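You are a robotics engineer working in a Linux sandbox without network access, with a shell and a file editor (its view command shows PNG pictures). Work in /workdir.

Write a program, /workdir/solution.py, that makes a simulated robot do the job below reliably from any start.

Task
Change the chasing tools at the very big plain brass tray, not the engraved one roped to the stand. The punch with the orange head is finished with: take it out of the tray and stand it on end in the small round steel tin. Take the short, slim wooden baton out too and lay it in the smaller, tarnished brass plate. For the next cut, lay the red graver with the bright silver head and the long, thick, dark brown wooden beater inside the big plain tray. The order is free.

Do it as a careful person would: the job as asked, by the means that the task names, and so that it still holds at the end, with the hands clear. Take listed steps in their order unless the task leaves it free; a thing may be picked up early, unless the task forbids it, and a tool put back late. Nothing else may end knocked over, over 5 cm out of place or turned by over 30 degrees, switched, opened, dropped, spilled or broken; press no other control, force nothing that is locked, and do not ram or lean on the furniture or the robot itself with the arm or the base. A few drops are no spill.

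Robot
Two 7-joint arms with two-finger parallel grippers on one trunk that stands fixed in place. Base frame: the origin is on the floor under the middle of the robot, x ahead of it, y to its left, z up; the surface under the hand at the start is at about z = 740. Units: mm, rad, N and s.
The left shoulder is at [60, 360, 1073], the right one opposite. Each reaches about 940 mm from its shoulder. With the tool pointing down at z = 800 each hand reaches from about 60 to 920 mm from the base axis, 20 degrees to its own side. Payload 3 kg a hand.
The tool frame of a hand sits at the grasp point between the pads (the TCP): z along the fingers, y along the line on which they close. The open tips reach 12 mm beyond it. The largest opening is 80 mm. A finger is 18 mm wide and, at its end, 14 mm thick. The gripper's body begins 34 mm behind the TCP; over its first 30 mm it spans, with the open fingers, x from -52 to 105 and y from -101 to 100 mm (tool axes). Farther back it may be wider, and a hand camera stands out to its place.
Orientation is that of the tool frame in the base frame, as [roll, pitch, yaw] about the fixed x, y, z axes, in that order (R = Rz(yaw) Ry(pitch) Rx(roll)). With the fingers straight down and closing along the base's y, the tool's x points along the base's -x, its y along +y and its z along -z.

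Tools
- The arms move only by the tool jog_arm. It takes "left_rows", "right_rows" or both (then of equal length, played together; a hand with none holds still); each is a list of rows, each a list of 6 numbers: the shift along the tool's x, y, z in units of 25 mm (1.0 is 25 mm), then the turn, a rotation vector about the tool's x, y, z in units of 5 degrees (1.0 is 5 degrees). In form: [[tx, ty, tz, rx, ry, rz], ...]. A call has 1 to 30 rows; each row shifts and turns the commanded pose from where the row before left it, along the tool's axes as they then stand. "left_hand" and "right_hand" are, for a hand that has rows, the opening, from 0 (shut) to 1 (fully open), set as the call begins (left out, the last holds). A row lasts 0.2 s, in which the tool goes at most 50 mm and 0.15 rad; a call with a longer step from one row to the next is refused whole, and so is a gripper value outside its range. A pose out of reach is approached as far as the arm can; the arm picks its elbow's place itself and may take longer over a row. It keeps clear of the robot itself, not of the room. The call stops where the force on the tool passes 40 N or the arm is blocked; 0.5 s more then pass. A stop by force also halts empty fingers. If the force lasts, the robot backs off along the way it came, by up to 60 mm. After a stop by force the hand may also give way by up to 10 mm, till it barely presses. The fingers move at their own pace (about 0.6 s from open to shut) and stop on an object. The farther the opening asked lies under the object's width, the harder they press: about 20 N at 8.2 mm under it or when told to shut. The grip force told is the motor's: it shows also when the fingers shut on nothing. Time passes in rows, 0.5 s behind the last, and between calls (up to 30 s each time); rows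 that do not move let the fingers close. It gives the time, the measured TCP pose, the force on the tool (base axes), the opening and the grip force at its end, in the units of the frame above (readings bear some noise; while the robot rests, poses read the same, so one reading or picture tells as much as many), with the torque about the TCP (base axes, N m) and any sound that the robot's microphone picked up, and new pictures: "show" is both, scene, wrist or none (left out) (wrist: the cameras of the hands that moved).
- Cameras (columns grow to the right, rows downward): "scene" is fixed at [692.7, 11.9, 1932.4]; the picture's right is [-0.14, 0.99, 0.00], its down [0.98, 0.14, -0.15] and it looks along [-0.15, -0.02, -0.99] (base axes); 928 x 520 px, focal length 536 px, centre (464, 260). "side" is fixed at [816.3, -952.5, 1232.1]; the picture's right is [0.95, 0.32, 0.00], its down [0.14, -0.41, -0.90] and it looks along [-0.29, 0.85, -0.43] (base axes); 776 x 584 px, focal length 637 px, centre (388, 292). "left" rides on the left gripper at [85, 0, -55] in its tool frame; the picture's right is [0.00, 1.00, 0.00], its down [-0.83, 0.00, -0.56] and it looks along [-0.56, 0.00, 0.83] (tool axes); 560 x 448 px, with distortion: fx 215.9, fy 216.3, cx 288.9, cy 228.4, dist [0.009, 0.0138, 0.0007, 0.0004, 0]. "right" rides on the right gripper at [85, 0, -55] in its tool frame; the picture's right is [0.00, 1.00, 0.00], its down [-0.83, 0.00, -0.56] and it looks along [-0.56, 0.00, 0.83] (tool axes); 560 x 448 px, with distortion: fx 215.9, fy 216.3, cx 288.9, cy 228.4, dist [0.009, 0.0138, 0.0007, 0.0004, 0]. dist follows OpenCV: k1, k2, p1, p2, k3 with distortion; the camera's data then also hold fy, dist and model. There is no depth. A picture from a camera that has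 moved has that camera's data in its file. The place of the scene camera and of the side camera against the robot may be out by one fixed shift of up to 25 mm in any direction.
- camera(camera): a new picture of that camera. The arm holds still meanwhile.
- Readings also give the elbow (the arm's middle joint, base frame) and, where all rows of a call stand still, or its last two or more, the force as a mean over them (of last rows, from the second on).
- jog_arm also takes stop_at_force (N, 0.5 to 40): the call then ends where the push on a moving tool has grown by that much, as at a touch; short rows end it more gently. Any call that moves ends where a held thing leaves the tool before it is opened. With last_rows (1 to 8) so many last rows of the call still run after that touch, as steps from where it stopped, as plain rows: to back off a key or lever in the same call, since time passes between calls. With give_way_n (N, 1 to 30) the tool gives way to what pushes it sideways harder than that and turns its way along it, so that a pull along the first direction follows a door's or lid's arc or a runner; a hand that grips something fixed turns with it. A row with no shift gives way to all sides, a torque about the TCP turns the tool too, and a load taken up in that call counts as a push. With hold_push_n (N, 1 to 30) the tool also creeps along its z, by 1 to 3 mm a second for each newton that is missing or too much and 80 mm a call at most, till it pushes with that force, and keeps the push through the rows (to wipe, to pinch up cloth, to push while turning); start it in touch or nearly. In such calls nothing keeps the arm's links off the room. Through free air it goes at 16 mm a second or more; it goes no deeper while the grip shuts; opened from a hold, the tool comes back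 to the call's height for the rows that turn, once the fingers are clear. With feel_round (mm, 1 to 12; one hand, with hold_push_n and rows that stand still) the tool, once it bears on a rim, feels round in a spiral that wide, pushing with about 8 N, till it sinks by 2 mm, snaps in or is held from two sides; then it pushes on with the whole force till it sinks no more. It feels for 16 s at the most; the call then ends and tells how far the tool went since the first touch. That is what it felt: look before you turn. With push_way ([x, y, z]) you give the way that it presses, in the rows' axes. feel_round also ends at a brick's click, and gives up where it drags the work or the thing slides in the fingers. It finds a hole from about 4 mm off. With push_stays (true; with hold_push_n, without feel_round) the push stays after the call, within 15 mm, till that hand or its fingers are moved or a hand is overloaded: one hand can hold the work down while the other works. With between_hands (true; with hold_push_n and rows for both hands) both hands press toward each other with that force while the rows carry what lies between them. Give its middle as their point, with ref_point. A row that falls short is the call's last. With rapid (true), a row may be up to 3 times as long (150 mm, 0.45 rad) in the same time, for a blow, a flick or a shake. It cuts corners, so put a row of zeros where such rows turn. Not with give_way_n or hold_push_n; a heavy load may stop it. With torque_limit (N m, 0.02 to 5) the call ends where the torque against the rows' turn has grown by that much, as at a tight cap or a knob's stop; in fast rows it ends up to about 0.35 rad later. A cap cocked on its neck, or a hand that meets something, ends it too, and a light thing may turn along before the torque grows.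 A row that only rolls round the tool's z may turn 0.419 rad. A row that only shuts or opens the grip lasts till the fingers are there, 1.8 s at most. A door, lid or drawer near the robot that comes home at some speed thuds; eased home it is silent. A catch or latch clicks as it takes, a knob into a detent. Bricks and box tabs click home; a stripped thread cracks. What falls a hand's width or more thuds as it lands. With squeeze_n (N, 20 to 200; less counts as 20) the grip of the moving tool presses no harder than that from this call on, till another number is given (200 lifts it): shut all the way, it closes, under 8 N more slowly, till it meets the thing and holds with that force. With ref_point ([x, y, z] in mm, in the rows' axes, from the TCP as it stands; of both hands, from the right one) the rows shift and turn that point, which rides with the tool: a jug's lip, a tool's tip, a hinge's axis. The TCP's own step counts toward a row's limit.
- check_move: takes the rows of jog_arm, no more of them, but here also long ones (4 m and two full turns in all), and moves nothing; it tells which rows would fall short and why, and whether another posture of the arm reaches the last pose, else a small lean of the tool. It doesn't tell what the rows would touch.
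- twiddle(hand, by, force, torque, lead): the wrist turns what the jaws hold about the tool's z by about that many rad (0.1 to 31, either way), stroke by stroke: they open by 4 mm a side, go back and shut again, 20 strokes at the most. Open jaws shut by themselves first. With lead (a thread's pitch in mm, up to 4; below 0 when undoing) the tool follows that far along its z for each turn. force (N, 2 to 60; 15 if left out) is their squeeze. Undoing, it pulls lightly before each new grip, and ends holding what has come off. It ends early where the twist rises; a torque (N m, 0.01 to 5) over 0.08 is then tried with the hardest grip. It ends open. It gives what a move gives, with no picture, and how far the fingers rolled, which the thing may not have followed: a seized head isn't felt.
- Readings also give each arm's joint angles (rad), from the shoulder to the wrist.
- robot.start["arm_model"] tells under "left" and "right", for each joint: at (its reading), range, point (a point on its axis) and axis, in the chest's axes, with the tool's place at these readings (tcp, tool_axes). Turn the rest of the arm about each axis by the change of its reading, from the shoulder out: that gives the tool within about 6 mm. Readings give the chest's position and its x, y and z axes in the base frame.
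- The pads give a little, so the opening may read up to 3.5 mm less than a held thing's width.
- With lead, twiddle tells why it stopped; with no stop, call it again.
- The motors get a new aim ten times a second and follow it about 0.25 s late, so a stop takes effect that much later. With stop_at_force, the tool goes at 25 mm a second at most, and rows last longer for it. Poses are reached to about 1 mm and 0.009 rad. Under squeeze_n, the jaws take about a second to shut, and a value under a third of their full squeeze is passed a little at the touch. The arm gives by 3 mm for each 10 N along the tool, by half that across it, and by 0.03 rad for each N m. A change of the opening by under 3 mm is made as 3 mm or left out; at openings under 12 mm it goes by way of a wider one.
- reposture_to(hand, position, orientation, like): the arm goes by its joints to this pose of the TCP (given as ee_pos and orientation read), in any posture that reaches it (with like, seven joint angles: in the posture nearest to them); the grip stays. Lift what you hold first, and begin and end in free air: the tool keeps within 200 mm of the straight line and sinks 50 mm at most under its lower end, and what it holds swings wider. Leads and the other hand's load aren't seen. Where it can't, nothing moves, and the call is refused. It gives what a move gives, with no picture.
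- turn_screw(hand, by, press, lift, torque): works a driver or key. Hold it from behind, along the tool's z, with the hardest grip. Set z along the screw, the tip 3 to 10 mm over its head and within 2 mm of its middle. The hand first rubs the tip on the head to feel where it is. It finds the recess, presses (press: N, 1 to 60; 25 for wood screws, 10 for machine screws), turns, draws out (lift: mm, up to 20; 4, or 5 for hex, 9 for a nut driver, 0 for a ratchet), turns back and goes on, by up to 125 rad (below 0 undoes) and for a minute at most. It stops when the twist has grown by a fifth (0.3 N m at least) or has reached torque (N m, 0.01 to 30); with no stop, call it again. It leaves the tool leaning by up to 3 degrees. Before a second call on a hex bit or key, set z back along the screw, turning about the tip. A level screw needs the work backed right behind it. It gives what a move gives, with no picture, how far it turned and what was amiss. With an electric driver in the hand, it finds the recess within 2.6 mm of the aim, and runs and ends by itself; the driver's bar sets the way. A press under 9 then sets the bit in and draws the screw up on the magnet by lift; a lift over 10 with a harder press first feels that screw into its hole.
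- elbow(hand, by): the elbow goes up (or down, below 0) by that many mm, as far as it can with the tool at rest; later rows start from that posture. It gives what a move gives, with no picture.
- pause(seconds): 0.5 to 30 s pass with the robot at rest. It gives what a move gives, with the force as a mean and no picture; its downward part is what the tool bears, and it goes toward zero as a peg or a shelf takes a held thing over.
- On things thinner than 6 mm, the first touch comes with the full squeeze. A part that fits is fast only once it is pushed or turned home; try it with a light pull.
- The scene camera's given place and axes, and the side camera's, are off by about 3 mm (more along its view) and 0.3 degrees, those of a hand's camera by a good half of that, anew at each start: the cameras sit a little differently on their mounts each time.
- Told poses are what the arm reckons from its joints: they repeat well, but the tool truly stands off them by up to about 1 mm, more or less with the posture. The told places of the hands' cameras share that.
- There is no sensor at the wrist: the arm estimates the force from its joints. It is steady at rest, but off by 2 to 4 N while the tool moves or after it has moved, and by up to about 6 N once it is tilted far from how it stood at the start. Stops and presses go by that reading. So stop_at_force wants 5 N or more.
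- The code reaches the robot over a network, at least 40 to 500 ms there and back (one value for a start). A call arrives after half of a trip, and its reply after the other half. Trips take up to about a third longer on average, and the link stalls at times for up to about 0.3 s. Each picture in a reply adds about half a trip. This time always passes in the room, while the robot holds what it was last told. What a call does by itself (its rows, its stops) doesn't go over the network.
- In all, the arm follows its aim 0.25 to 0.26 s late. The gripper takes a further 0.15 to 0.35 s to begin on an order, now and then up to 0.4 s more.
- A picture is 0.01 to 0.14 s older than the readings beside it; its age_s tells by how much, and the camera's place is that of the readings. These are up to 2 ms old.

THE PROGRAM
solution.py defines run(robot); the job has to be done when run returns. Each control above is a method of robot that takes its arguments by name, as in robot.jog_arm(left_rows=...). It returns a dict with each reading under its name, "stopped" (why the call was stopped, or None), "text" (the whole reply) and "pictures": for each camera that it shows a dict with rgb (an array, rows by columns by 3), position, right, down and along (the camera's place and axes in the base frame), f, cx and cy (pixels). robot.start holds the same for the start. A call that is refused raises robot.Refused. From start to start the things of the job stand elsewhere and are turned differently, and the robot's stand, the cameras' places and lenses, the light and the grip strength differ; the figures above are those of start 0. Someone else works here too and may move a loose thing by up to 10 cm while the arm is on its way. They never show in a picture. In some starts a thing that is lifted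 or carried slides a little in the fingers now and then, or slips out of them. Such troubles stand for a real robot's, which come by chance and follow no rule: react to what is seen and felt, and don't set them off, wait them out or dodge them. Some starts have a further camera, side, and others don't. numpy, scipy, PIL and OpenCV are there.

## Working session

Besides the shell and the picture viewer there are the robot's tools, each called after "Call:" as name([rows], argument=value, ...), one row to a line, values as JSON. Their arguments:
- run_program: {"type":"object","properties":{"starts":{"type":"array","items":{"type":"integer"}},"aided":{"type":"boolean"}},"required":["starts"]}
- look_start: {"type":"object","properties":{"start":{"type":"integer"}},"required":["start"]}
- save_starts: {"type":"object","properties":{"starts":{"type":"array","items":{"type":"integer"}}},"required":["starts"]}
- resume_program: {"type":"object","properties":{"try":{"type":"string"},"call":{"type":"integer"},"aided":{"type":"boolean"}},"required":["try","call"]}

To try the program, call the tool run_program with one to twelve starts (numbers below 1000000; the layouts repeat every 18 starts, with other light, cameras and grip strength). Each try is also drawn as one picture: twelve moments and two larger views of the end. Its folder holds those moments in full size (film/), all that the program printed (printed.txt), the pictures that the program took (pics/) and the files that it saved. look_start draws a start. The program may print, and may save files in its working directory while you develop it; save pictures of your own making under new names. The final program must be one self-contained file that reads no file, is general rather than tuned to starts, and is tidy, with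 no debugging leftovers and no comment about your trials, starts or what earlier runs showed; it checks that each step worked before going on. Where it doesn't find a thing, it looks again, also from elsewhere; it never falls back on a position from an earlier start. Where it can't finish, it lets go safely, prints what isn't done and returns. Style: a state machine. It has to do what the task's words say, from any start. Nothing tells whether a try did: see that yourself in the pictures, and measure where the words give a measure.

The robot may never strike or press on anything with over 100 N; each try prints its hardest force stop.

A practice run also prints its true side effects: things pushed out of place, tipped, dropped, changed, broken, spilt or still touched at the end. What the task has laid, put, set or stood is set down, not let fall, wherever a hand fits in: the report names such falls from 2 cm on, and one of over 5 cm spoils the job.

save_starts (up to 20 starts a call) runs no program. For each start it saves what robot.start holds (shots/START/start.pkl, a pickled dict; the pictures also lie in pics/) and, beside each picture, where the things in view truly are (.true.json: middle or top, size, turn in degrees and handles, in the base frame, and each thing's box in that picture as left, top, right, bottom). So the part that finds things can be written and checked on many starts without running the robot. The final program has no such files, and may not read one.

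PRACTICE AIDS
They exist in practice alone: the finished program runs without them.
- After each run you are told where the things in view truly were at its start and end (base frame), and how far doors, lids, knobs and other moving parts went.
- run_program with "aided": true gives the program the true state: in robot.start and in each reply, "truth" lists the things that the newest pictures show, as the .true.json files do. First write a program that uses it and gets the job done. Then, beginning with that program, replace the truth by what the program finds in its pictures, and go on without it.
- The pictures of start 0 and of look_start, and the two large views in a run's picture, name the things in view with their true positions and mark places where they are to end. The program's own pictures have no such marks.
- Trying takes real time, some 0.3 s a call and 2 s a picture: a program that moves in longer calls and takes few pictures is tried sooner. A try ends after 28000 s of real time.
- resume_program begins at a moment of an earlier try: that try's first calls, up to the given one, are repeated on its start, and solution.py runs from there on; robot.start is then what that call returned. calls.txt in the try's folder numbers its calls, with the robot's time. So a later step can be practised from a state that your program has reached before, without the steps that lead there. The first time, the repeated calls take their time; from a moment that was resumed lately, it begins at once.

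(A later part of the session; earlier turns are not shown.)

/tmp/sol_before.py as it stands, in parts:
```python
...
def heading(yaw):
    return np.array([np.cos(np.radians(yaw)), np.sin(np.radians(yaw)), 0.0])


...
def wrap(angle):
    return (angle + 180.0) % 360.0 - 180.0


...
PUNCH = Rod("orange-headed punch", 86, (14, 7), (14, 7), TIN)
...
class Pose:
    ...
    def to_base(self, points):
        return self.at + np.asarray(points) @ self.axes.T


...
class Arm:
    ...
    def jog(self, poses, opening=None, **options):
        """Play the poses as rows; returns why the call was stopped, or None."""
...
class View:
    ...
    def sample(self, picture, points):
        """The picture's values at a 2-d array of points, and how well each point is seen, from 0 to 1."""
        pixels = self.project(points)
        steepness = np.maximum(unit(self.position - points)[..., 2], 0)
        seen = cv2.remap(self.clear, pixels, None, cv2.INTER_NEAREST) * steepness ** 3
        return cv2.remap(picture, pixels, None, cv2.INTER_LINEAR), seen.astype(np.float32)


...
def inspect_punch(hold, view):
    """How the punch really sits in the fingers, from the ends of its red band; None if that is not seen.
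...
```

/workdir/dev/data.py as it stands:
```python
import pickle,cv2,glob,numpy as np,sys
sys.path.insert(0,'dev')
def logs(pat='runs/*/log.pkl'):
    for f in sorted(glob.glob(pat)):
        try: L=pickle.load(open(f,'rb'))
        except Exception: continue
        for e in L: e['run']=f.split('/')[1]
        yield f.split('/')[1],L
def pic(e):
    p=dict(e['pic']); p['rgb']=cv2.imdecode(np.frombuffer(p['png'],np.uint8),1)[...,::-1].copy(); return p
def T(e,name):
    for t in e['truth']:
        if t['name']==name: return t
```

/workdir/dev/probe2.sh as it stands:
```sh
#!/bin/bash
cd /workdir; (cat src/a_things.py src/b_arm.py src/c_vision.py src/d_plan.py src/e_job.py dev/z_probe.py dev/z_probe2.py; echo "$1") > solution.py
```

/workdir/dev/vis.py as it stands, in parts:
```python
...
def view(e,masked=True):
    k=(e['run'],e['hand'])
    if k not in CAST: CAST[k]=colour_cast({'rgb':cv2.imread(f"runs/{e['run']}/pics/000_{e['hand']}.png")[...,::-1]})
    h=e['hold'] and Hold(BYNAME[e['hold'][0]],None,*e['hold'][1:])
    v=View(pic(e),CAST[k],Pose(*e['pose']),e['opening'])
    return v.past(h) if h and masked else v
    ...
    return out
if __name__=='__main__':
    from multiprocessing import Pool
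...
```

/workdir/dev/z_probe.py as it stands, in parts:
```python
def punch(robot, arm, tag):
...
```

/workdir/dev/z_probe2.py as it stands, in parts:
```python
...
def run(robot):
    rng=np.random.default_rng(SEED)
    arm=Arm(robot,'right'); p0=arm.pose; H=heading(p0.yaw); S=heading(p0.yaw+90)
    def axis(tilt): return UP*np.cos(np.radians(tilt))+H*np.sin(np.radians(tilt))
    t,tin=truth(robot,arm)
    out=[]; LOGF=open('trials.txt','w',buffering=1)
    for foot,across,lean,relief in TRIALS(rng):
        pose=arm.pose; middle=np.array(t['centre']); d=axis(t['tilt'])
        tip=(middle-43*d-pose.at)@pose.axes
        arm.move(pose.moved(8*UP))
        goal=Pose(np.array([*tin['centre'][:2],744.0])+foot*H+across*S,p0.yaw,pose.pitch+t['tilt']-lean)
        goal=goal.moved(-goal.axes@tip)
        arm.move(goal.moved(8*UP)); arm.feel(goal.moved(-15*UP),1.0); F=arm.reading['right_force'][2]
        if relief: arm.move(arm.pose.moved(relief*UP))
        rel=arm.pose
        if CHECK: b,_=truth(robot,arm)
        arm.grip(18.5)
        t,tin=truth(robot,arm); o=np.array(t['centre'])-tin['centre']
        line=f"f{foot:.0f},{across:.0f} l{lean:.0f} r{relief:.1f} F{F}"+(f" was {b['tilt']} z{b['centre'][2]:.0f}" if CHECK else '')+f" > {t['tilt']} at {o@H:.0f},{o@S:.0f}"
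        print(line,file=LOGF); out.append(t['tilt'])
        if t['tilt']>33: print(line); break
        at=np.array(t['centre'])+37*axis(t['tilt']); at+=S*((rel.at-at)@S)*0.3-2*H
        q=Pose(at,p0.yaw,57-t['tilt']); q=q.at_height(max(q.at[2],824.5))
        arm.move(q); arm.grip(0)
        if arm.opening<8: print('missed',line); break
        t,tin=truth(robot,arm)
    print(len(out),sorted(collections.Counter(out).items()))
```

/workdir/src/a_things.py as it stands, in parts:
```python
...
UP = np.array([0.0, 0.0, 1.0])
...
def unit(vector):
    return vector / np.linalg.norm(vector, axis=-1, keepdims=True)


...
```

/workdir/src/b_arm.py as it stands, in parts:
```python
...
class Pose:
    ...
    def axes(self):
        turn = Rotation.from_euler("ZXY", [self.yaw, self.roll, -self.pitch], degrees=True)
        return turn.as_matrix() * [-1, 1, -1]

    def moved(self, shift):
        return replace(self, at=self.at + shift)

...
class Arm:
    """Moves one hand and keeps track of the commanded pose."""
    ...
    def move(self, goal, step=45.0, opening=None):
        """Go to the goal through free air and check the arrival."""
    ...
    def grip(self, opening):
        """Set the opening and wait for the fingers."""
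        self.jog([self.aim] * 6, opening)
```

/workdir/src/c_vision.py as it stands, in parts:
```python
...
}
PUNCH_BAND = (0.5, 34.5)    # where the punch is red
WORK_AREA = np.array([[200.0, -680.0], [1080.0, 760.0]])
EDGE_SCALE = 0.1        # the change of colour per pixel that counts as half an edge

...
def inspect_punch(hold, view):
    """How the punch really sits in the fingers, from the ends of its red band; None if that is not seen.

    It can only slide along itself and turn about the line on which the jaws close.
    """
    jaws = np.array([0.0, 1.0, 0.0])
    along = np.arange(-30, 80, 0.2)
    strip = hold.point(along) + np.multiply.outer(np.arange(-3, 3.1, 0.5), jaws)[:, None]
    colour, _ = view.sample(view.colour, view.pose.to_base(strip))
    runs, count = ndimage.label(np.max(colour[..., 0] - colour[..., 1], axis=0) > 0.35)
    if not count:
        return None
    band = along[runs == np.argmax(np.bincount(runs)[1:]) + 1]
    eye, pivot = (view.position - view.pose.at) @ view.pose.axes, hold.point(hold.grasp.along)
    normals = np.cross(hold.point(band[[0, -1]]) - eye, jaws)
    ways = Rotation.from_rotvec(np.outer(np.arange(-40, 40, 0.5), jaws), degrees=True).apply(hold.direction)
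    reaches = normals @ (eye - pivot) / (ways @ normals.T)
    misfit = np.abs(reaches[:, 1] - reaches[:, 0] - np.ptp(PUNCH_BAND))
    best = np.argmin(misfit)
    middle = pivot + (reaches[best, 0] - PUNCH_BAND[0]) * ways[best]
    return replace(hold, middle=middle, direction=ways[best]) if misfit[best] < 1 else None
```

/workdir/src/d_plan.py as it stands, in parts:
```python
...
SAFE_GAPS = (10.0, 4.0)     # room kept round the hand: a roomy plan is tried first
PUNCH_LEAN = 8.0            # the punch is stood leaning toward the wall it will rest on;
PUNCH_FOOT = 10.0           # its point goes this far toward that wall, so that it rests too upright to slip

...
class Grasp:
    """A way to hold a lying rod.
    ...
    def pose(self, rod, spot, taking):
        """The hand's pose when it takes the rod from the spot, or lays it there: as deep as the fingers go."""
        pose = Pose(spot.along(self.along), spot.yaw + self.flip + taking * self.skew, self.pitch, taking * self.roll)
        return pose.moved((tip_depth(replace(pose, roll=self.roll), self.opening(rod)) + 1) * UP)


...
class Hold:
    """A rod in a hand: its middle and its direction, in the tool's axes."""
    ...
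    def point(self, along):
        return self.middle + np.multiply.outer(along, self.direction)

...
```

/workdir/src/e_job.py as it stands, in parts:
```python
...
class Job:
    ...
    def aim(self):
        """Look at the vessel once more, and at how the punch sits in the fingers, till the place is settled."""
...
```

Call:
run_program(starts=[766011,595307,387455,356196,775644,385019,128954,636066,106042,496909,912836,422938])

```text
start 766011: the program ran to its end; ended at 243 s after 120 calls; force stops 0; side effects: none; picture: runs/046_start766011/film.png
truly, at the start (base frame, mm): orange-headed punch middle [538.0, 290.0, 751.0], turned -90.0 degrees; punch tin middle [657.0, -80.0, 775.0], turned -90.0 degrees; short wooden baton middle [610.0, 180.0, 760.0], turned 0.0 degrees; tarnished brass plate middle [516.0, -320.0, 751.0], turned -165.0 degrees; red graver middle [480.0, -79.0, 745.0], turned 0.0 degrees; big blank tray middle [614.0, 290.0, 775.0], turned -90.0 degrees; dark wooden beater middle [876.0, 11.0, 766.0], turned 35.0 degrees
truly, at the end (base frame, mm): orange-headed punch middle [654.0, -64.0, 786.0], turned -169.0 degrees; punch tin middle [658.0, -80.0, 775.0], turned -90.0 degrees; short wooden baton middle [519.0, -324.0, 758.0], turned 1.0 degrees; tarnished brass plate middle [516.0, -320.0, 751.0], turned -165.0 degrees; red graver middle [657.0, 201.0, 756.0], turned -1.0 degrees; big blank tray middle [614.0, 290.0, 775.0], turned -90.0 degrees; dark wooden beater middle [615.0, 292.0, 770.0], turned 36.0 degrees

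start 595307: the program ran to its end; ended at 299 s after 122 calls; force stops 0; side effects: none; picture: runs/046_start595307/film.png
truly, at the start (base frame, mm): orange-headed punch middle [488.0, 290.0, 751.0], turned -90.0 degrees; punch tin middle [521.0, -48.0, 775.0], turned 78.0 degrees; short wooden baton middle [560.0, 180.0, 760.0], turned 0.0 degrees; tarnished brass plate middle [472.0, -382.0, 751.0], turned -82.0 degrees; red graver middle [430.0, -79.0, 745.0], turned 0.0 degrees; big blank tray middle [564.0, 290.0, 775.0], turned -90.0 degrees; dark wooden beater middle [826.0, 11.0, 766.0], turned 35.0 degrees; black footed tray middle [846.0, -395.0, 799.0], turned 0.0 degrees; black footed tray middle [847.0, -392.0, 782.0], turned -45.0 degrees; black footed tray middle [848.0, -390.0, 765.0], turned -90.0 degrees; black-headed punch middle [852.0, -106.0, 744.0], turned 70.0 degrees
truly, at the end (base frame, mm): orange-headed punch middle [514.0, -29.0, 787.0], turned -160.0 degrees; punch tin middle [521.0, -48.0, 775.0], turned 78.0 degrees; short wooden baton middle [476.0, -384.0, 758.0], turned -1.0 degrees; tarnished brass plate middle [472.0, -382.0, 751.0], turned -82.0 degrees; red graver middle [435.0, 358.0, 751.0], turned -30.0 degrees; big blank tray middle [564.0, 290.0, 775.0], turned -90.0 degrees; dark wooden beater middle [568.0, 292.0, 770.0], turned 35.0 degrees

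start 387455: the program ran to its end; ended at 265 s after 121 calls; force stops 0; side effects: none; picture: runs/046_start387455/film.png
truly, at the start (base frame, mm): orange-headed punch middle [438.0, 340.0, 751.0], turned -90.0 degrees; punch tin middle [516.0, -30.0, 775.0], turned 2.0 degrees; short wooden baton middle [510.0, 230.0, 760.0], turned 0.0 degrees; tarnished brass plate middle [424.0, -404.0, 751.0], turned 5.0 degrees; red graver middle [380.0, -29.0, 745.0], turned 0.0 degrees; big blank tray middle [514.0, 340.0, 775.0], turned -90.0 degrees; dark wooden beater middle [776.0, 61.0, 766.0], turned 35.0 degrees; black footed tray middle [796.0, -345.0, 799.0], turned 0.0 degrees; black-headed punch middle [802.0, -56.0, 744.0], turned 70.0 degrees; black footed tray middle [797.0, -342.0, 782.0], turned -45.0 degrees; black footed tray middle [798.0, -340.0, 765.0], turned -90.0 degrees
truly, at the end (base frame, mm): orange-headed punch middle [508.0, -12.0, 786.0], turned -150.0 degrees; punch tin middle [516.0, -30.0, 775.0], turned 2.0 degrees; short wooden baton middle [423.0, -408.0, 758.0], turned 0.0 degrees; tarnished brass plate middle [424.0, -404.0, 751.0], turned 5.0 degrees; red graver middle [457.0, 430.0, 752.0], turned -31.0 degrees; big blank tray middle [514.0, 340.0, 775.0], turned -90.0 degrees; dark wooden beater middle [520.0, 348.0, 772.0], turned 44.0 degrees
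truly, parts that move: phone clamp jaw slides from 0 (shut) to 18 (open) mm: -0.1 at the start, -0.1 to -0.1 on the way, -0.1 at the end

start 356196: the program ran to its end; ended at 255 s after 121 calls; force stops 0; side effects: none; picture: runs/046_start356196/film.png
truly, at the start (base frame, mm): orange-headed punch middle [488.0, 240.0, 751.0], turned -90.0 degrees; punch tin middle [514.0, -115.0, 775.0], turned -14.0 degrees; short wooden baton middle [560.0, 130.0, 760.0], turned 0.0 degrees; tarnished brass plate middle [476.0, -351.0, 751.0], turned -16.0 degrees; red graver middle [430.0, -129.0, 745.0], turned 0.0 degrees; big blank tray middle [564.0, 240.0, 775.0], turned -90.0 degrees; dark wooden beater middle [826.0, -39.0, 766.0], turned 35.0 degrees; black footed tray middle [846.0, -445.0, 799.0], turned 0.0 degrees; black footed tray middle [847.0, -442.0, 782.0], turned -45.0 degrees; black footed tray middle [848.0, -440.0, 765.0], turned -90.0 degrees
truly, at the end (base frame, mm): orange-headed punch middle [509.0, -99.0, 786.0], turned -177.0 degrees; punch tin middle [514.0, -115.0, 775.0], turned -14.0 degrees; short wooden baton middle [477.0, -351.0, 758.0], turned 0.0 degrees; tarnished brass plate middle [476.0, -351.0, 751.0], turned -16.0 degrees; red graver middle [509.0, 326.0, 752.0], turned -48.0 degrees; big blank tray middle [564.0, 240.0, 775.0], turned -90.0 degrees; dark wooden beater middle [564.0, 239.0, 770.0], turned 34.0 degrees
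truly, parts that move: phone clamp jaw slides from 0 (shut) to 18 (open) mm: -0.1 at the start, -0.1 to -0.1 on the way, -0.1 at the end

start 775644: the program ran to its end; ended at 287 s after 120 calls; force stops 0; side effects: none; picture: runs/046_start775644/film.png
truly, at the start (base frame, mm): orange-headed punch middle [438.0, 240.0, 751.0], turned -90.0 degrees; punch tin middle [482.0, -115.0, 775.0], turned -15.0 degrees; short wooden baton middle [510.0, 130.0, 760.0], turned 0.0 degrees; tarnished brass plate middle [438.0, -391.0, 751.0], turned -170.0 degrees; red graver middle [380.0, -129.0, 745.0], turned 0.0 degrees; big blank tray middle [514.0, 240.0, 775.0], turned -90.0 degrees; dark wooden beater middle [776.0, -39.0, 766.0], turned 35.0 degrees; black footed tray middle [796.0, -445.0, 799.0], turned 0.0 degrees; black-headed punch middle [802.0, -156.0, 744.0], turned 70.0 degrees; black footed tray middle [797.0, -442.0, 782.0], turned -45.0 degrees; black footed tray middle [798.0, -440.0, 765.0], turned -90.0 degrees
truly, at the end (base frame, mm): orange-headed punch middle [487.0, -112.0, 778.0], turned 101.0 degrees; punch tin middle [482.0, -115.0, 775.0], turned -15.0 degrees; short wooden baton middle [433.0, -393.0, 758.0], turned -1.0 degrees; tarnished brass plate middle [438.0, -391.0, 751.0], turned -170.0 degrees; red graver middle [421.0, 290.0, 751.0], turned -14.0 degrees; big blank tray middle [514.0, 240.0, 775.0], turned -90.0 degrees; dark wooden beater middle [516.0, 242.0, 771.0], turned 35.0 degrees

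start 385019: the program ran to its end; ended at 278 s after 121 calls; force stops 0; side effects: none; picture: runs/046_start385019/film.png
truly, at the start (base frame, mm): orange-headed punch middle [488.0, 240.0, 751.0], turned -90.0 degrees; punch tin middle [544.0, -68.0, 775.0], turned 154.0 degrees; short wooden baton middle [560.0, 130.0, 760.0], turned 0.0 degrees; tarnished brass plate middle [500.0, -300.0, 751.0], turned -90.0 degrees; red graver middle [430.0, -129.0, 745.0], turned 0.0 degrees; big blank tray middle [564.0, 240.0, 775.0], turned -90.0 degrees; dark wooden beater middle [826.0, -39.0, 766.0], turned 35.0 degrees; power bank middle [711.0, 536.0, 749.0], turned -180.0 degrees; power bank plug middle [761.0, 536.0, 749.0], turned -178.0 degrees; cream plastic dish middle [653.0, 623.0, 753.0], turned -90.0 degrees
truly, at the end (base frame, mm): orange-headed punch middle [538.0, -50.0, 786.0], turned -160.0 degrees; punch tin middle [544.0, -68.0, 775.0], turned 154.0 degrees; short wooden baton middle [502.0, -302.0, 758.0], turned -1.0 degrees; tarnished brass plate middle [500.0, -300.0, 751.0], turned -90.0 degrees; red graver middle [608.0, 151.0, 756.0], turned -1.0 degrees; big blank tray middle [564.0, 240.0, 775.0], turned -90.0 degrees; dark wooden beater middle [570.0, 245.0, 771.0], turned 35.0 degrees

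start 128954: the program ran to its end; ended at 243 s after 121 calls; force stops 0; side effects: none; picture: runs/046_start128954/film.png
truly, at the start (base frame, mm): orange-headed punch middle [438.0, 290.0, 751.0], turned -90.0 degrees; punch tin middle [459.0, -63.0, 775.0], turned -166.0 degrees; short wooden baton middle [510.0, 180.0, 760.0], turned 0.0 degrees; tarnished brass plate middle [426.0, -322.0, 751.0], turned 17.0 degrees; red graver middle [380.0, -79.0, 745.0], turned 0.0 degrees; big blank tray middle [514.0, 290.0, 775.0], turned -90.0 degrees; dark wooden beater middle [776.0, 11.0, 766.0], turned 35.0 degrees; black footed tray middle [796.0, -395.0, 799.0], turned 0.0 degrees; black footed tray middle [797.0, -392.0, 782.0], turned -45.0 degrees; black footed tray middle [798.0, -390.0, 765.0], turned -90.0 degrees; black-headed punch middle [802.0, -106.0, 744.0], turned 70.0 degrees
truly, at the end (base frame, mm): orange-headed punch middle [450.0, -48.0, 786.0], turned -149.0 degrees; punch tin middle [459.0, -63.0, 775.0], turned -166.0 degrees; short wooden baton middle [427.0, -321.0, 758.0], turned -1.0 degrees; tarnished brass plate middle [426.0, -322.0, 751.0], turned 17.0 degrees; red graver middle [583.0, 272.0, 757.0], turned -78.0 degrees; big blank tray middle [514.0, 290.0, 775.0], turned -90.0 degrees; dark wooden beater middle [516.0, 292.0, 771.0], turned 44.0 degrees

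start 636066: the program ran to its end; ended at 294 s after 127 calls; force stops 0; side effects: none; picture: runs/046_start636066/film.png
truly, at the start (base frame, mm): orange-headed punch middle [488.0, 240.0, 751.0], turned -90.0 degrees; punch tin middle [528.0, -122.0, 775.0], turned 108.0 degrees; short wooden baton middle [560.0, 130.0, 760.0], turned 0.0 degrees; tarnished brass plate middle [462.0, -370.0, 751.0], turned 159.0 degrees; red graver middle [430.0, -129.0, 745.0], turned 0.0 degrees; big blank tray middle [564.0, 240.0, 775.0], turned -90.0 degrees; dark wooden beater middle [826.0, -39.0, 766.0], turned 35.0 degrees; power bank middle [711.0, 536.0, 749.0], turned -180.0 degrees
truly, at the end (base frame, mm): orange-headed punch middle [523.0, -104.0, 786.0], turned -160.0 degrees; punch tin middle [528.0, -122.0, 775.0], turned 108.0 degrees; short wooden baton middle [462.0, -374.0, 758.0], turned -1.0 degrees; tarnished brass plate middle [462.0, -370.0, 751.0], turned 159.0 degrees; red graver middle [637.0, 227.0, 757.0], turned -80.0 degrees; big blank tray middle [564.0, 240.0, 775.0], turned -90.0 degrees; dark wooden beater middle [567.0, 242.0, 771.0], turned 34.0 degrees

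start 106042: the program ran to its end; ended at 268 s after 120 calls; force stops 0; side effects: none; picture: runs/046_start106042/film.png
truly, at the start (base frame, mm): orange-headed punch middle [488.0, 290.0, 751.0], turned -90.0 degrees; punch tin middle [515.0, -24.0, 775.0], turned 139.0 degrees; short wooden baton middle [560.0, 180.0, 760.0], turned 0.0 degrees; tarnished brass plate middle [454.0, -331.0, 751.0], turned -178.0 degrees; red graver middle [430.0, -79.0, 745.0], turned 0.0 degrees; big blank tray middle [564.0, 290.0, 775.0], turned -90.0 degrees; dark wooden beater middle [826.0, 11.0, 766.0], turned 35.0 degrees; black footed tray middle [846.0, -395.0, 799.0], turned 0.0 degrees; black footed tray middle [847.0, -392.0, 782.0], turned -45.0 degrees; black footed tray middle [848.0, -390.0, 765.0], turned -90.0 degrees; black-headed punch middle [852.0, -106.0, 744.0], turned 70.0 degrees
truly, at the end (base frame, mm): orange-headed punch middle [504.0, -10.0, 786.0], turned -151.0 degrees; punch tin middle [515.0, -24.0, 775.0], turned 139.0 degrees; short wooden baton middle [454.0, -329.0, 758.0], turned -1.0 degrees; tarnished brass plate middle [454.0, -331.0, 751.0], turned -178.0 degrees; red graver middle [638.0, 277.0, 757.0], turned -80.0 degrees; big blank tray middle [564.0, 290.0, 775.0], turned -90.0 degrees; dark wooden beater middle [561.0, 288.0, 770.0], turned 35.0 degrees

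start 496909: the program ran to its end; ended at 341 s after 129 calls; force stops 0; side effects: none; picture: runs/046_start496909/film.png
truly, at the start (base frame, mm): orange-headed punch middle [438.0, 240.0, 751.0], turned -90.0 degrees; punch tin middle [505.0, -101.0, 775.0], turned 22.0 degrees; short wooden baton middle [510.0, 130.0, 760.0], turned 0.0 degrees; tarnished brass plate middle [390.0, -340.0, 751.0], turned 167.0 degrees; red graver middle [380.0, -129.0, 745.0], turned 0.0 degrees; big blank tray middle [514.0, 240.0, 775.0], turned -90.0 degrees; dark wooden beater middle [776.0, -39.0, 766.0], turned 35.0 degrees; power bank middle [661.0, 536.0, 749.0], turned -180.0 degrees; power bank plug middle [711.0, 536.0, 749.0], turned -178.0 degrees
truly, at the end (base frame, mm): orange-headed punch middle [498.0, -83.0, 786.0], turned -160.0 degrees; punch tin middle [505.0, -101.0, 775.0], turned 22.0 degrees; short wooden baton middle [385.0, -339.0, 758.0], turned 1.0 degrees; tarnished brass plate middle [390.0, -340.0, 751.0], turned 167.0 degrees; red graver middle [601.0, 196.0, 757.0], turned -62.0 degrees; big blank tray middle [514.0, 240.0, 775.0], turned -90.0 degrees; dark wooden beater middle [515.0, 239.0, 770.0], turned 35.0 degrees

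start 912836: the program ran to its end; ended at 246 s after 121 calls; force stops 0; side effects: none; picture: runs/046_start912836/film.png
truly, at the start (base frame, mm): orange-headed punch middle [438.0, 290.0, 751.0], turned -90.0 degrees; punch tin middle [459.0, -63.0, 775.0], turned -166.0 degrees; short wooden baton middle [510.0, 180.0, 760.0], turned 0.0 degrees; tarnished brass plate middle [426.0, -322.0, 751.0], turned 17.0 degrees; red graver middle [380.0, -79.0, 745.0], turned 0.0 degrees; big blank tray middle [514.0, 290.0, 775.0], turned -90.0 degrees; dark wooden beater middle [776.0, 11.0, 766.0], turned 35.0 degrees; black footed tray middle [796.0, -395.0, 799.0], turned 0.0 degrees; black-headed punch middle [802.0, -106.0, 744.0], turned 70.0 degrees; black footed tray middle [797.0, -392.0, 782.0], turned -45.0 degrees
truly, at the end (base frame, mm): orange-headed punch middle [449.0, -47.0, 786.0], turned -150.0 degrees; punch tin middle [459.0, -63.0, 775.0], turned -166.0 degrees; short wooden baton middle [429.0, -323.0, 758.0], turned -1.0 degrees; tarnished brass plate middle [426.0, -322.0, 751.0], turned 17.0 degrees; red graver middle [562.0, 202.0, 756.0], turned -76.0 degrees; big blank tray middle [514.0, 290.0, 775.0], turned -90.0 degrees; dark wooden beater middle [517.0, 293.0, 771.0], turned 34.0 degrees

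start 422938: the program ran to its end; ended at 303 s after 150 calls; force stops 0; side effects: none; picture: runs/046_start422938/film.png
truly, at the start (base frame, mm): orange-headed punch middle [488.0, 390.0, 751.0], turned -90.0 degrees; punch tin middle [516.0, 99.0, 775.0], turned -81.0 degrees; short wooden baton middle [560.0, 280.0, 760.0], turned 0.0 degrees; tarnished brass plate middle [445.0, -321.0, 751.0], turned -45.0 degrees; red graver middle [430.0, 21.0, 745.0], turned 0.0 degrees; big blank tray middle [564.0, 390.0, 775.0], turned -90.0 degrees; dark wooden beater middle [826.0, 111.0, 766.0], turned 35.0 degrees; power bank middle [712.0, 686.0, 749.0], turned -180.0 degrees
truly, at the end (base frame, mm): orange-headed punch middle [504.0, 115.0, 786.0], turned -147.0 degrees; punch tin middle [516.0, 99.0, 775.0], turned -81.0 degrees; short wooden baton middle [442.0, -323.0, 758.0], turned 0.0 degrees; tarnished brass plate middle [445.0, -321.0, 751.0], turned -45.0 degrees; red graver middle [610.0, 306.0, 756.0], turned 1.0 degrees; big blank tray middle [564.0, 390.0, 775.0], turned -90.0 degrees; dark wooden beater middle [571.0, 398.0, 772.0], turned 55.0 degrees
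```

```bash
cd /workdir && cp solution.py dev/final_v2.py; for d in runs/045_* runs/046_*; do [ -s $d/printed.txt ] && echo "$d: $(cat $d/printed.txt)"; done; sed -n 46,62p runs/046_start775644/calls.txt | tr '\n' ';'; cat > dev/z_probe3.py <<'E'


def run(robot):
    arm=Arm(robot,'right'); print('pose',arm.pose)
    punch(robot,arm,'touch')
    arm.move(arm.pose.moved(1.8*UP)); punch(robot,arm,'relief')
    arm.grip(max(arm.opening,13.5)+5); punch(robot,arm,'opened')
    arm.move(arm.aim.moved(50 * unit(UP - arm.aim.axes[:, 2])), step=15); punch(robot,arm,'back')
E
cat src/a_things.py src/b_arm.py src/c_vision.py src/d_plan.py src/e_job.py dev/z_probe.py dev/z_probe3.py > solution.py
```

```text
46 111.4 s jog_arm;47 115.9 s jog_arm;48 116.2 s camera;49 119.5 s jog_arm;50 119.9 s camera;51 121.8 s jog_arm;52 127.4 s jog_arm;53 131.7 s jog_arm;54 132.9 s jog_arm;55 135.4 s jog_arm;56 137.4 s jog_arm;57 138.8 s jog_arm;58 141.7 s jog_arm;59 142.1 s camera;60 143.9 s jog_arm;61 147.8 s reposture_to;62 149.9 s jog_arm;
```

Call:
resume_program(try="046_start775644", call=53, aided=true)

```text
start 775644: the program ran to its end; ended at 140 s after 7 calls; force stops 0; side effects: none; picture: runs/047_start775644/film.png
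truly, at the start (base frame, mm): orange-headed punch middle [438.0, 240.0, 751.0], turned -90.0 degrees; punch tin middle [482.0, -115.0, 775.0], turned -15.0 degrees; short wooden baton middle [510.0, 130.0, 760.0], turned 0.0 degrees; tarnished brass plate middle [438.0, -391.0, 751.0], turned -170.0 degrees; red graver middle [380.0, -129.0, 745.0], turned 0.0 degrees; big blank tray middle [514.0, 240.0, 775.0], turned -90.0 degrees; dark wooden beater middle [776.0, -39.0, 766.0], turned 35.0 degrees; black footed tray middle [796.0, -445.0, 799.0], turned 0.0 degrees; black-headed punch middle [802.0, -156.0, 744.0], turned 70.0 degrees; black footed tray middle [797.0, -442.0, 782.0], turned -45.0 degrees; black footed tray middle [798.0, -440.0, 765.0], turned -90.0 degrees
truly, at the end (base frame, mm): orange-headed punch middle [485.0, -113.0, 778.0], turned 66.0 degrees; punch tin middle [482.0, -115.0, 775.0], turned -15.0 degrees; short wooden baton middle [433.0, -393.0, 758.0], turned -1.0 degrees; tarnished brass plate middle [438.0, -391.0, 751.0], turned -170.0 degrees; red graver middle [380.0, -129.0, 745.0], turned 0.0 degrees; big blank tray middle [514.0, 240.0, 775.0], turned -90.0 degrees; dark wooden beater middle [776.0, -39.0, 766.0], turned 35.0 degrees; black-headed punch middle [802.0, -156.0, 744.0], turned 70.0 degrees; black footed tray middle [796.0, -445.0, 799.0], turned 0.0 degrees
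pose Pose(at=array([ 480.8, -104.5,  824.8]), yaw=np.float64(110.4134849865593), pitch=np.float64(56.32232583762157), roll=np.float64(0.209461699248044))
touch: along 18 across -3 z 787 tilt 3 tcpz 824.8 Fz 2.1 w 12.8
relief: along 18 across -2 z 788 tilt 3 tcpz 826.0 Fz 0.1 w 12.8
opened: along 22 across -2 z 787 tilt 7 tcpz 826.0 Fz 0.7 w 18.8
back: along 1 across -4 z 778 tilt 38 tcpz 870.8 Fz -1.8 w 18.8
```

```bash
cd /workdir && cat > dev/z_probe3.py <<'E'


def run(robot):
    arm=Arm(robot,'right'); print('pose',arm.pose)
    punch(robot,arm,'at inspection')
    arm.move(arm.pose.moved(1*UP)); punch(robot,arm,'then')
E
cat src/a_things.py src/b_arm.py src/c_vision.py src/d_plan.py src/e_job.py dev/z_probe.py dev/z_probe3.py > solution.py; python3 - <<'E'
from PIL import Image
import glob
p=sorted(glob.glob('runs/046_start775644/pics/*.png'))[14:17]
W=Image.new('RGB',(300*3,330))
for k,x in enumerate(p): W.paste(Image.open(x).convert('RGB').crop((140,30,440,360)),(k*300,0))
W.save('v/m.png')
E
```

```text
(no output)
```

Call:
resume_program(try="046_start775644", call=49, aided=true)

```text
start 775644: the program ran to its end; ended at 122 s after 3 calls; force stops 0; side effects: punch orange is still touched; picture: runs/048_start775644/film.png
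truly, at the start (base frame, mm): orange-headed punch middle [438.0, 240.0, 751.0], turned -90.0 degrees; punch tin middle [482.0, -115.0, 775.0], turned -15.0 degrees; short wooden baton middle [510.0, 130.0, 760.0], turned 0.0 degrees; tarnished brass plate middle [438.0, -391.0, 751.0], turned -170.0 degrees; red graver middle [380.0, -129.0, 745.0], turned 0.0 degrees; big blank tray middle [514.0, 240.0, 775.0], turned -90.0 degrees; dark wooden beater middle [776.0, -39.0, 766.0], turned 35.0 degrees; black footed tray middle [796.0, -445.0, 799.0], turned 0.0 degrees; black-headed punch middle [802.0, -156.0, 744.0], turned 70.0 degrees; black footed tray middle [797.0, -442.0, 782.0], turned -45.0 degrees; black footed tray middle [798.0, -440.0, 765.0], turned -90.0 degrees
truly, at the end (base frame, mm): orange-headed punch middle [480.0, -102.0, 915.0], turned -160.0 degrees; punch tin middle [482.0, -115.0, 775.0], turned -15.0 degrees; short wooden baton middle [433.0, -393.0, 758.0], turned -1.0 degrees; tarnished brass plate middle [438.0, -391.0, 751.0], turned -170.0 degrees; red graver middle [380.0, -129.0, 745.0], turned 0.0 degrees; big blank tray middle [514.0, 240.0, 775.0], turned -90.0 degrees; dark wooden beater middle [776.0, -39.0, 766.0], turned 35.0 degrees; black-headed punch middle [802.0, -156.0, 744.0], turned 70.0 degrees
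pose Pose(at=array([ 481.6, -105.1,  953.2]), yaw=np.float64(110.34101796161002), pitch=np.float64(50.07654705881943), roll=np.float64(0.05856245245201712))
at inspection: along 13 across -4 z 914 tilt 9 tcpz 953.2 Fz -3.8 w 12.8
then: along 13 across -3 z 915 tilt 9 tcpz 953.8 Fz -4.4 w 12.8
```

View /workdir/v/m.png

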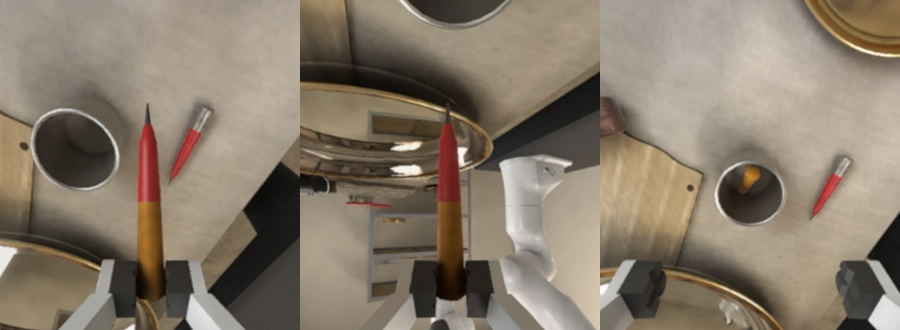

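```bash
cd /workdir && cat > dev/holdstat.py <<'E'
import sys
from vis import *
rows=[]
for pat in ('015_*','026_*','027_*','044_*'):
  for name,L in logs(f'runs/{pat}/log.pkl'):
    for i,e in enumerate(L):
        if not(e['hold'] and 'punch' in e['hold'][0] and e['pose'][2]>25): continue
        t=[t for t in e['truth'] if t['name']=='orange-headed punch']
        if not t: continue
        t=t[0]; g=Grasp(**e['grasp']); h=Hold(PUNCH,g,*e['hold'][1:]); v=view(e,False); P=v.pose; H=heading(P.yaw)
        def desc(h):
            d=P.axes@h.direction; lean=np.degrees(np.arctan2(-d@H,-d[2])); tip=P.to_base(h.point(43.))
            return lean,tip@H,tip[2]
        a=np.radians(t['tilt']); tt=np.array(t['centre'])-43*(UP*np.cos(a)+H*np.sin(a)); T=np.array([t['tilt'],tt@H,tt[2]])
        r=inspect_punch(h,v)
        n=np.array(desc(h))-T; m=np.array(desc(r))-T if r else np.full(3,np.nan)
        rows.append((*n,*m)); print(name[:16].ljust(16),'nominal',n.round(1),'seen',m.round(1))
R=np.array(rows); print(np.nanmean(R,0),np.nanstd(R,0))
E
python3 dev/holdstat.py
```

```text
015_start100     nominal [-0.3  0.4  0.1] seen [ 1.7 -2.   2.4]
015_start100     nominal [ 2.  -2.8  3.4] seen [ 2.  -2.8  2.9]
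015_start100     nominal [ 2.1 -2.8  1.7] seen [ 1.6 -2.   2.1]
015_start100     nominal [ 1.1 -2.   2.6] seen [ 1.1 -2.   2.7]
015_start100     nominal [ 0.1 -0.6 -1.1] seen [ 0.6 -0.7  1.8]
015_start101     nominal [ 0.1 -0.4  2.5] seen [-1.4  1.2 -0.8]
015_start102     nominal [ 2.9 -3.4  3.5] seen [ 0.4 -0.   2.4]
015_start103     nominal [-0.3  0.4  0.9] seen [ 5.2 -7.2  2.3]
015_start104     nominal [ 0.9 -2.1 -0.5] seen [ 2.4 -4.3 -1.1]
015_start105     nominal [0.2 0.5 1.6] seen [ 3.7 -4.4  2.1]
026_start301     nominal [-9.2  9.7 -2.8] seen [ 3.8 -7.   4.2]
026_start302     nominal [0.2 1.  8.5] seen [ 0.7 -1.4  1. ]
026_start303     nominal [-0.1 -0.5  4.3] seen [ 2.4 -4.9  1.4]
027_start311     nominal [ 5.1 -8.1 -0.1] seen [ 0.6 -1.9 -0.8]
027_start312     nominal [0.2 0.5 2.9] seen [0.2 0.2 1.7]
027_start316     nominal [ 5.7 -7.8  3.1] seen [-1.3  1.8  0.8]
027_start320     nominal [ 0.7 -1.7 -2.1] seen [ 0.2 -0.9 -1.6]
044_start360010  nominal [-0.2  0.5  2. ] seen [ 1.8 -2.6  0.5]
044_start376951  nominal [ 3.6 -4.8  0.9] seen [-1.4  2.1 -0.4]
044_start405     nominal [-0.1  1.1  4.5] seen [ 1.4 -1.3  3.2]
044_start855015  nominal [-0.2 -0.1  0.4] seen [ 1.3 -2.4 -0.5]
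[ 0.68 -1.1   1.73  1.28 -2.02  1.25] [2.81 3.52 2.47 1.64 2.45 1.56]
```

```bash
cd /workdir && cat > dev/holdfit.py <<'E'
import sys
from vis import *
D=[]
for pat in ('015_*','026_*','027_*','044_*'):
  for name,L in logs(f'runs/{pat}/log.pkl'):
    for i,e in enumerate(L):
        if not(e['hold'] and 'punch' in e['hold'][0] and e['pose'][2]>25): continue
        t=[t for t in e['truth'] if t['name']=='orange-headed punch']
        if not t: continue
        t=t[0]; g=Grasp(**e['grasp']); h=Hold(PUNCH,g,*e['hold'][1:]); v=view(e,False); P=v.pose; H=heading(P.yaw)
        a=np.radians(t['tilt']); d=-(UP*np.cos(a)+H*np.sin(a))
        true=replace(h,middle=((np.array(t['centre'])-P.at)@P.axes)*[1,0,1],direction=d@P.axes)
        D.append((name,h,v,true))
if __name__=='__main__':
  for name,h,v,true in D:
    along=np.arange(-30,80,0.2); strip=true.point(along)+np.multiply.outer(np.arange(-3,3.1,0.5),[0,1.,0])[:,None]
    c,_=v.sample(v.colour,v.pose.to_base(strip)); red=np.max(c[...,0]-c[...,1],axis=0)
    runs,n=ndimage.label(red>0.35); b=along[runs==np.argmax(np.bincount(runs)[1:])+1]
    k=np.searchsorted(along,b[-1]); off=(true.middle-h.middle)@np.cross([0,1,0],h.direction)
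    print(name[:14].ljust(14),f'{b[0]:5.1f} {b[-1]:5.1f} len {b[-1]-b[0]:.1f} pivot off {(true.point(-37.)-h.point(-37.))@np.cross([0,1,0],h.direction):.1f}',' '.join(f'{x:.2f}' for x in red[k-25:k+16:5]))
E
python3 dev/holdfit.py
```

```text
015_start100    -1.6  32.8 len 34.4 pivot off 0.0 1.24 1.20 1.20 1.19 1.01 0.47 0.05 0.03 0.05
015_start100    -2.2  32.6 len 34.8 pivot off -0.6 1.23 1.20 1.17 1.14 0.98 0.45 0.02 0.01 0.02
015_start100    -1.6  33.0 len 34.6 pivot off -0.1 1.19 1.22 1.18 1.17 1.03 0.47 0.04 0.03 0.03
015_start100    -2.0  32.4 len 34.4 pivot off -0.9 1.14 1.15 1.15 1.12 0.99 0.45 0.03 -0.01 0.03
015_start100    -1.2  33.2 len 34.4 pivot off -0.2 1.21 1.23 1.19 1.18 0.93 0.37 0.04 0.01 0.01
015_start101     1.2  34.8 len 33.6 pivot off -0.8 1.28 1.24 1.21 1.26 0.99 0.40 0.02 -0.00 0.00
015_start102    -1.8  32.2 len 34.0 pivot off 0.1 1.17 1.19 1.16 1.19 0.87 0.38 -0.01 -0.00 -0.01
015_start103    -0.6  35.6 len 36.2 pivot off -0.2 1.16 1.16 1.18 1.15 0.95 0.45 0.01 -0.03 -0.03
015_start104     2.2  37.4 len 35.2 pivot off -0.7 1.19 1.17 1.17 1.10 0.93 0.43 0.02 -0.02 -0.01
015_start105    -0.8  34.6 len 35.4 pivot off 0.6 1.18 1.18 1.22 1.13 0.97 0.37 -0.01 -0.00 -0.02
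026_start301    -1.6  34.8 len 36.4 pivot off -2.8 1.26 1.27 1.24 1.24 1.04 0.43 0.03 0.01 0.03
026_start302    -0.2  34.2 len 34.4 pivot off -0.5 1.20 1.24 1.27 1.23 1.04 0.48 0.02 -0.01 -0.01
026_start303     0.4  36.0 len 35.6 pivot off -1.6 1.26 1.25 1.23 1.18 0.97 0.42 0.01 0.00 0.01
027_start311     1.6  36.0 len 34.4 pivot off -0.8 1.23 1.19 1.16 1.11 0.89 0.37 0.01 -0.00 -0.03
027_start312    -1.2  33.0 len 34.2 pivot off 0.1 1.22 1.18 1.26 1.19 0.91 0.35 0.02 0.01 0.02
027_start316    -0.6  32.8 len 33.4 pivot off -0.4 1.33 1.26 1.30 1.32 1.04 0.44 0.01 -0.02 -0.03
027_start320     2.2  36.4 len 34.2 pivot off -0.2 1.18 1.17 1.13 1.12 0.91 0.39 0.02 -0.02 -0.03
044_start36001   0.4  35.0 len 34.6 pivot off -0.0 1.20 1.20 1.18 1.18 1.06 0.49 0.02 -0.00 0.01
044_start37695   0.6  34.0 len 33.4 pivot off 0.2 1.09 1.06 1.04 1.07 0.92 0.43 0.07 -0.02 0.03
044_start405    -2.6  31.8 len 34.4 pivot off 0.3 1.19 1.17 1.19 1.17 1.02 0.43 0.00 -0.02 -0.06
044_start85501   1.2  36.0 len 34.8 pivot off -0.5 1.12 1.16 1.17 1.10 0.98 0.38 0.03 0.01 0.00
```

```bash
cd /workdir && cat > dev/holdfit2.py <<'E'
from holdfit import *
for name,h,v,true in D[4:]:
    along=np.arange(-30,80,0.2); strip=true.point(along)+np.multiply.outer(np.arange(-3,3.1,0.5),[0,1.,0])[:,None]
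    c,_=v.sample(v.colour,v.pose.to_base(strip)); R=c[...,0]-c[...,1]; red=np.max(R,axis=0)
    runs,n=ndimage.label(red>0.35); b=along[runs==np.argmax(np.bincount(runs)[1:])+1]
    k=np.searchsorted(along,b[0])
    print(name[:14].ljust(14),f'len {b[-1]-b[0]:.1f} f {v.focal[0]:.0f} cam',((v.position-v.pose.at)@v.pose.axes).round(1),' '.join(f'{x:.2f}' for x in red[k-15:k+16:5]))
E
python3 dev/holdfit2.py
```

```text
015_start100   len 34.4 f 216 cam [ 85.5  -0.2 -55.5] -0.31 -0.30 -0.19 0.43 1.11 1.26 1.23
015_start101   len 33.6 f 216 cam [ 85.5   0.3 -55.2] -0.29 -0.33 -0.21 0.45 1.10 1.30 1.23
015_start102   len 34.0 f 216 cam [ 84.9   0.6 -54.7] -0.21 -0.21 -0.10 0.48 1.04 1.14 1.16
015_start103   len 36.2 f 216 cam [ 85.2  -0.7 -55.1] -0.41 -0.42 -0.31 0.36 1.03 1.13 1.15
015_start104   len 35.2 f 216 cam [ 84.8   0.8 -54.9] -0.39 -0.40 -0.28 0.41 1.09 1.15 1.15
015_start105   len 35.4 f 216 cam [ 85.5  -0.5 -55.3] -0.36 -0.41 -0.22 0.49 1.15 1.20 1.21
026_start301   len 36.4 f 216 cam [ 84.2  -0.2 -55.8] -0.30 -0.30 -0.21 0.35 1.03 1.23 1.22
026_start302   len 34.4 f 216 cam [ 84.6  -0.6 -56.1] -0.32 -0.31 -0.18 0.37 1.11 1.19 1.18
026_start303   len 35.6 f 216 cam [ 84.7  -0.7 -55. ] -0.36 -0.36 -0.18 0.53 1.18 1.28 1.28
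027_start311   len 34.4 f 216 cam [ 85.6  -0.3 -55.1] -0.20 -0.15 -0.06 0.46 1.07 1.18 1.21
027_start312   len 34.2 f 216 cam [ 85.8   0.4 -55.6] -0.34 -0.36 -0.26 0.35 1.10 1.11 1.20
027_start316   len 33.4 f 216 cam [ 84.7   0.5 -54.8] -0.40 -0.41 -0.28 0.48 1.23 1.29 1.26
027_start320   len 34.2 f 216 cam [ 85.4   0.7 -55.6] -0.36 -0.38 -0.17 0.47 1.04 1.10 1.15
044_start36001 len 34.6 f 216 cam [ 84.9  -1.2 -54.9] -0.35 -0.36 -0.24 0.44 1.19 1.23 1.26
044_start37695 len 33.4 f 216 cam [ 84.7   0.8 -54.7] -0.17 -0.17 -0.09 0.36 1.05 1.07 1.07
044_start405   len 34.4 f 216 cam [ 84.6   0.4 -54.5] -0.29 -0.29 -0.24 0.38 1.10 1.15 1.20
044_start85501 len 34.8 f 216 cam [ 84.8   0.3 -54.6] -0.35 -0.35 -0.30 0.54 1.18 1.25 1.19
```

```bash
cd /workdir && python3 - <<'E'
s=open('src/c_vision.py').read()
old=s[s.index("    ways = Rotation.from_rotvec(np.outer(np.arange(-40, 40, 0.5), jaws)"):]
new='''    turns = np.arange(-40, 40, 0.5)
    ways = Rotation.from_rotvec(np.outer(turns, jaws), degrees=True).apply(hold.direction)
    reaches = normals @ (eye - pivot) / (ways @ normals.T)
    misfit = np.abs(reaches[:, 1] - reaches[:, 0] - np.ptp(PUNCH_BAND))
    if misfit.min() > 1:
        return None
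    turn = turns[np.argmin(misfit)]
    best = np.searchsorted(turns, turn - np.clip(turn, -TURN_DOUBT, TURN_DOUBT))
    return replace(hold, middle=pivot + (reaches[best, 0] - PUNCH_BAND[0]) * ways[best], direction=ways[best])
'''
print(repr(old[-60:]))
s=s.replace(old,new)
s=s.replace("PUNCH_BAND = (0.5, 34.5)    # where the punch is red\n","PUNCH_BAND = (-0.2, 34.3)   # where the punch is red\nTURN_DOUBT = 2.0            # so much of its seeming turn in the fingers may be the camera's error\n")
s=s.replace("EDGE_SCALE = 0.1        # the","EDGE_SCALE = 0.1            # the")
open('src/c_vision.py','w').write(s)
s=open('src/d_plan.py').read()
s=s.replace("PUNCH_LEAN = 8.0 ","PUNCH_LEAN = 9.0 ").replace("PUNCH_FOOT = 10.0           # its point goes this far toward that wall, so that it rests too upright to slip","PUNCH_FOOT = 9.0            # with its point this far toward that wall it neither slips nor rolls round the rim")
open('src/d_plan.py','w').write(s)
s=open('dev/z_probe2.py').read()
s=s.replace("        arm.grip(18.5)\n","        arm.grip(18.5); back=50*unit(UP-arm.aim.axes[:,2]); arm.move(arm.aim.moved(back),step=15); arm.jog([arm.aim]*8)\n")
s=s.replace("at=np.array(t['centre'])+37*axis(t['tilt']); at+=S*((rel.at-at)@S)*0.3-2*H","a=np.radians(t['tilt']); at=np.array(t['centre'])+37*(UP*np.cos(a)+np.sin(a)*heading(t['yaw']+270))-2*H")
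s=s.replace("arm.move(q); arm.grip(0)","arm.move(q.moved(0.6*back),opening=26); arm.move(q,step=15); arm.grip(0)")
s=s.replace("""f" > {t['tilt']} at {o@H:.0f},{o@S:.0f}\"""","""f" > {t['tilt']} at {o@H:.0f},{o@S:.0f} az {wrap(t['yaw']+270-p0.yaw):.0f}\"""")
open('dev/z_probe2.py','w').write(s)
E
python3 dev/holdstat.py | awk '{print $1,$(NF-3),$(NF-2),$(NF-1),$NF}' | tr '\n' ';'; python3 dev/holdstat.py | tail -1; dev/probe2.sh "SEED=3; CHECK=0; TRIALS=lambda r:[(9+r.normal()*2,r.normal()*2.2,9+r.normal()*1.5,r.uniform(0,2.2)) for _ in range(130)]"
```

```text
'middle, direction=ways[best]) if misfit[best] < 1 else None\n'
015_start100 seen [-0.3 0.6 1.5];015_start100 [ 2. -3. 2.2];015_start100 [ 2.1 -2.8 1.5];015_start100 1.1 -2.1 2. ];015_start100 [ 0.1 -0.2 1.1];015_start101 seen [-0.4 -0.4 -1.3];015_start102 [ 1.4 -1.5 1.9];015_start103 [ 2.2 -3.2 0.8];015_start104 [ 0.9 -2.4 -2.1];015_start105 [ 0.7 -0.3 0.7];026_start301 0.3 -2.7 2. ];026_start302 [ 0.2 -0.8 0.1];026_start303 seen [-0.1 -1.5 -0.2];027_start311 [ 1.1 -2.7 -1.4];027_start312 [0.2 0. 1. ];027_start316 seen [-0.3 0.4 0.3];027_start320 [ 0.7 -1.7 -2.1];044_start360010 seen [-0.2 0.1 -0.6];044_start376951 [-0.4 0.7 -1. ];044_start405 seen [-0.1 0.8 2.3];044_start855015 seen [-0.2 -0.4 -1.4];[ 2.47 0.82 1.31 1.42];[ 0.68 -1.1   1.73  0.52 -1.09  0.35] [2.81 3.52 2.47 0.82 1.31 1.42]
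```

Call:
resume_program(try="030_start855015", call=55, aided=true)

```text
start 855015: the program ran to its end; ended at 788 s after 345 calls; force stops 0; side effects: none; picture: runs/049_start855015/film.png
truly, at the start (base frame, mm): orange-headed punch middle [488.0, 340.0, 751.0], turned -90.0 degrees; punch tin middle [539.0, 16.0, 775.0], turned 84.0 degrees; short wooden baton middle [560.0, 230.0, 760.0], turned 0.0 degrees; tarnished brass plate middle [424.0, -268.0, 751.0], turned 77.0 degrees; red graver middle [430.0, -29.0, 745.0], turned 0.0 degrees; big blank tray middle [564.0, 340.0, 775.0], turned -90.0 degrees; dark wooden beater middle [826.0, 61.0, 766.0], turned 35.0 degrees
truly, at the end (base frame, mm): orange-headed punch middle [542.0, 15.0, 778.0], turned -151.0 degrees; punch tin middle [541.0, 16.0, 775.0], turned 83.0 degrees; short wooden baton middle [419.0, -271.0, 758.0], turned -1.0 degrees; tarnished brass plate middle [424.0, -268.0, 751.0], turned 77.0 degrees; red graver middle [430.0, -29.0, 745.0], turned 0.0 degrees; big blank tray middle [564.0, 340.0, 775.0], turned -90.0 degrees; dark wooden beater middle [826.0, 61.0, 766.0], turned 35.0 degrees; black-headed punch middle [852.0, -56.0, 744.0], turned 70.0 degrees
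f5,-1 l8 r1.2 F1.9 > 39 at -1,-0 az -1
29 [(9, 1), (10, 4), (11, 1), (12, 9), (13, 4), (14, 5), (15, 1), (16, 1), (17, 2), (39, 1)]
```

```bash
cd /workdir && sort -t, -k1.2n runs/049_start855015/trials.txt | sed 's/ r[0-9.]* F[-0-9.]*//' | tail -14 | tr '\n' ';'; dev/probe2.sh "SEED=4; CHECK=0; TRIALS=lambda r:[(r.uniform(8,14),r.normal()*2.2,8.5+r.normal()*1.0,r.uniform(0,2.2)) for _ in range(130)]"
```

```text
f9,2 l9 > 12 at 19,3 az 3;f9,3 l10 > 12 at 18,3 az 1;f9,3 l10 > 12 at 19,3 az 1;f9,6 l11 > 12 at 19,4 az 0;f10,-1 l10 > 12 at 20,0 az 2;f10,-1 l8 > 12 at 18,-0 az 0;f10,1 l9 > 12 at 18,2 az 3;f10,2 l8 > 13 at 18,3 az 2;f11,1 l9 > 11 at 19,2 az 3;f12,-0 l8 > 10 at 20,2 az 0;f12,-3 l10 > 10 at 20,-1 az 0;f12,-3 l8 > 9 at 20,-1 az -1;f12,2 l10 > 10 at 21,2 az 0;f13,-6 l10 > 10 at 19,-4 az -1;
```

Call:
resume_program(try="030_start855015", call=55, aided=true)

```text
start 855015: the program ran to its end; ended at 920 s after 417 calls; force stops 0; side effects: none; picture: runs/050_start855015/film.png
truly, at the start (base frame, mm): orange-headed punch middle [488.0, 340.0, 751.0], turned -90.0 degrees; punch tin middle [539.0, 16.0, 775.0], turned 84.0 degrees; short wooden baton middle [560.0, 230.0, 760.0], turned 0.0 degrees; tarnished brass plate middle [424.0, -268.0, 751.0], turned 77.0 degrees; red graver middle [430.0, -29.0, 745.0], turned 0.0 degrees; big blank tray middle [564.0, 340.0, 775.0], turned -90.0 degrees; dark wooden beater middle [826.0, 61.0, 766.0], turned 35.0 degrees
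truly, at the end (base frame, mm): orange-headed punch middle [544.0, 14.0, 778.0], turned -149.0 degrees; punch tin middle [545.0, 17.0, 775.0], turned 88.0 degrees; short wooden baton middle [419.0, -271.0, 758.0], turned -1.0 degrees; tarnished brass plate middle [424.0, -268.0, 751.0], turned 77.0 degrees; red graver middle [430.0, -29.0, 745.0], turned 0.0 degrees; big blank tray middle [564.0, 340.0, 775.0], turned -90.0 degrees; dark wooden beater middle [826.0, 61.0, 766.0], turned 35.0 degrees; black-headed punch middle [852.0, -56.0, 744.0], turned 70.0 degrees
f8,1 l9 r2.1 F1.9 > 39 at -2,2 az 1
35 [(8, 1), (9, 4), (10, 9), (11, 5), (12, 7), (13, 7), (14, 1), (39, 1)]
```

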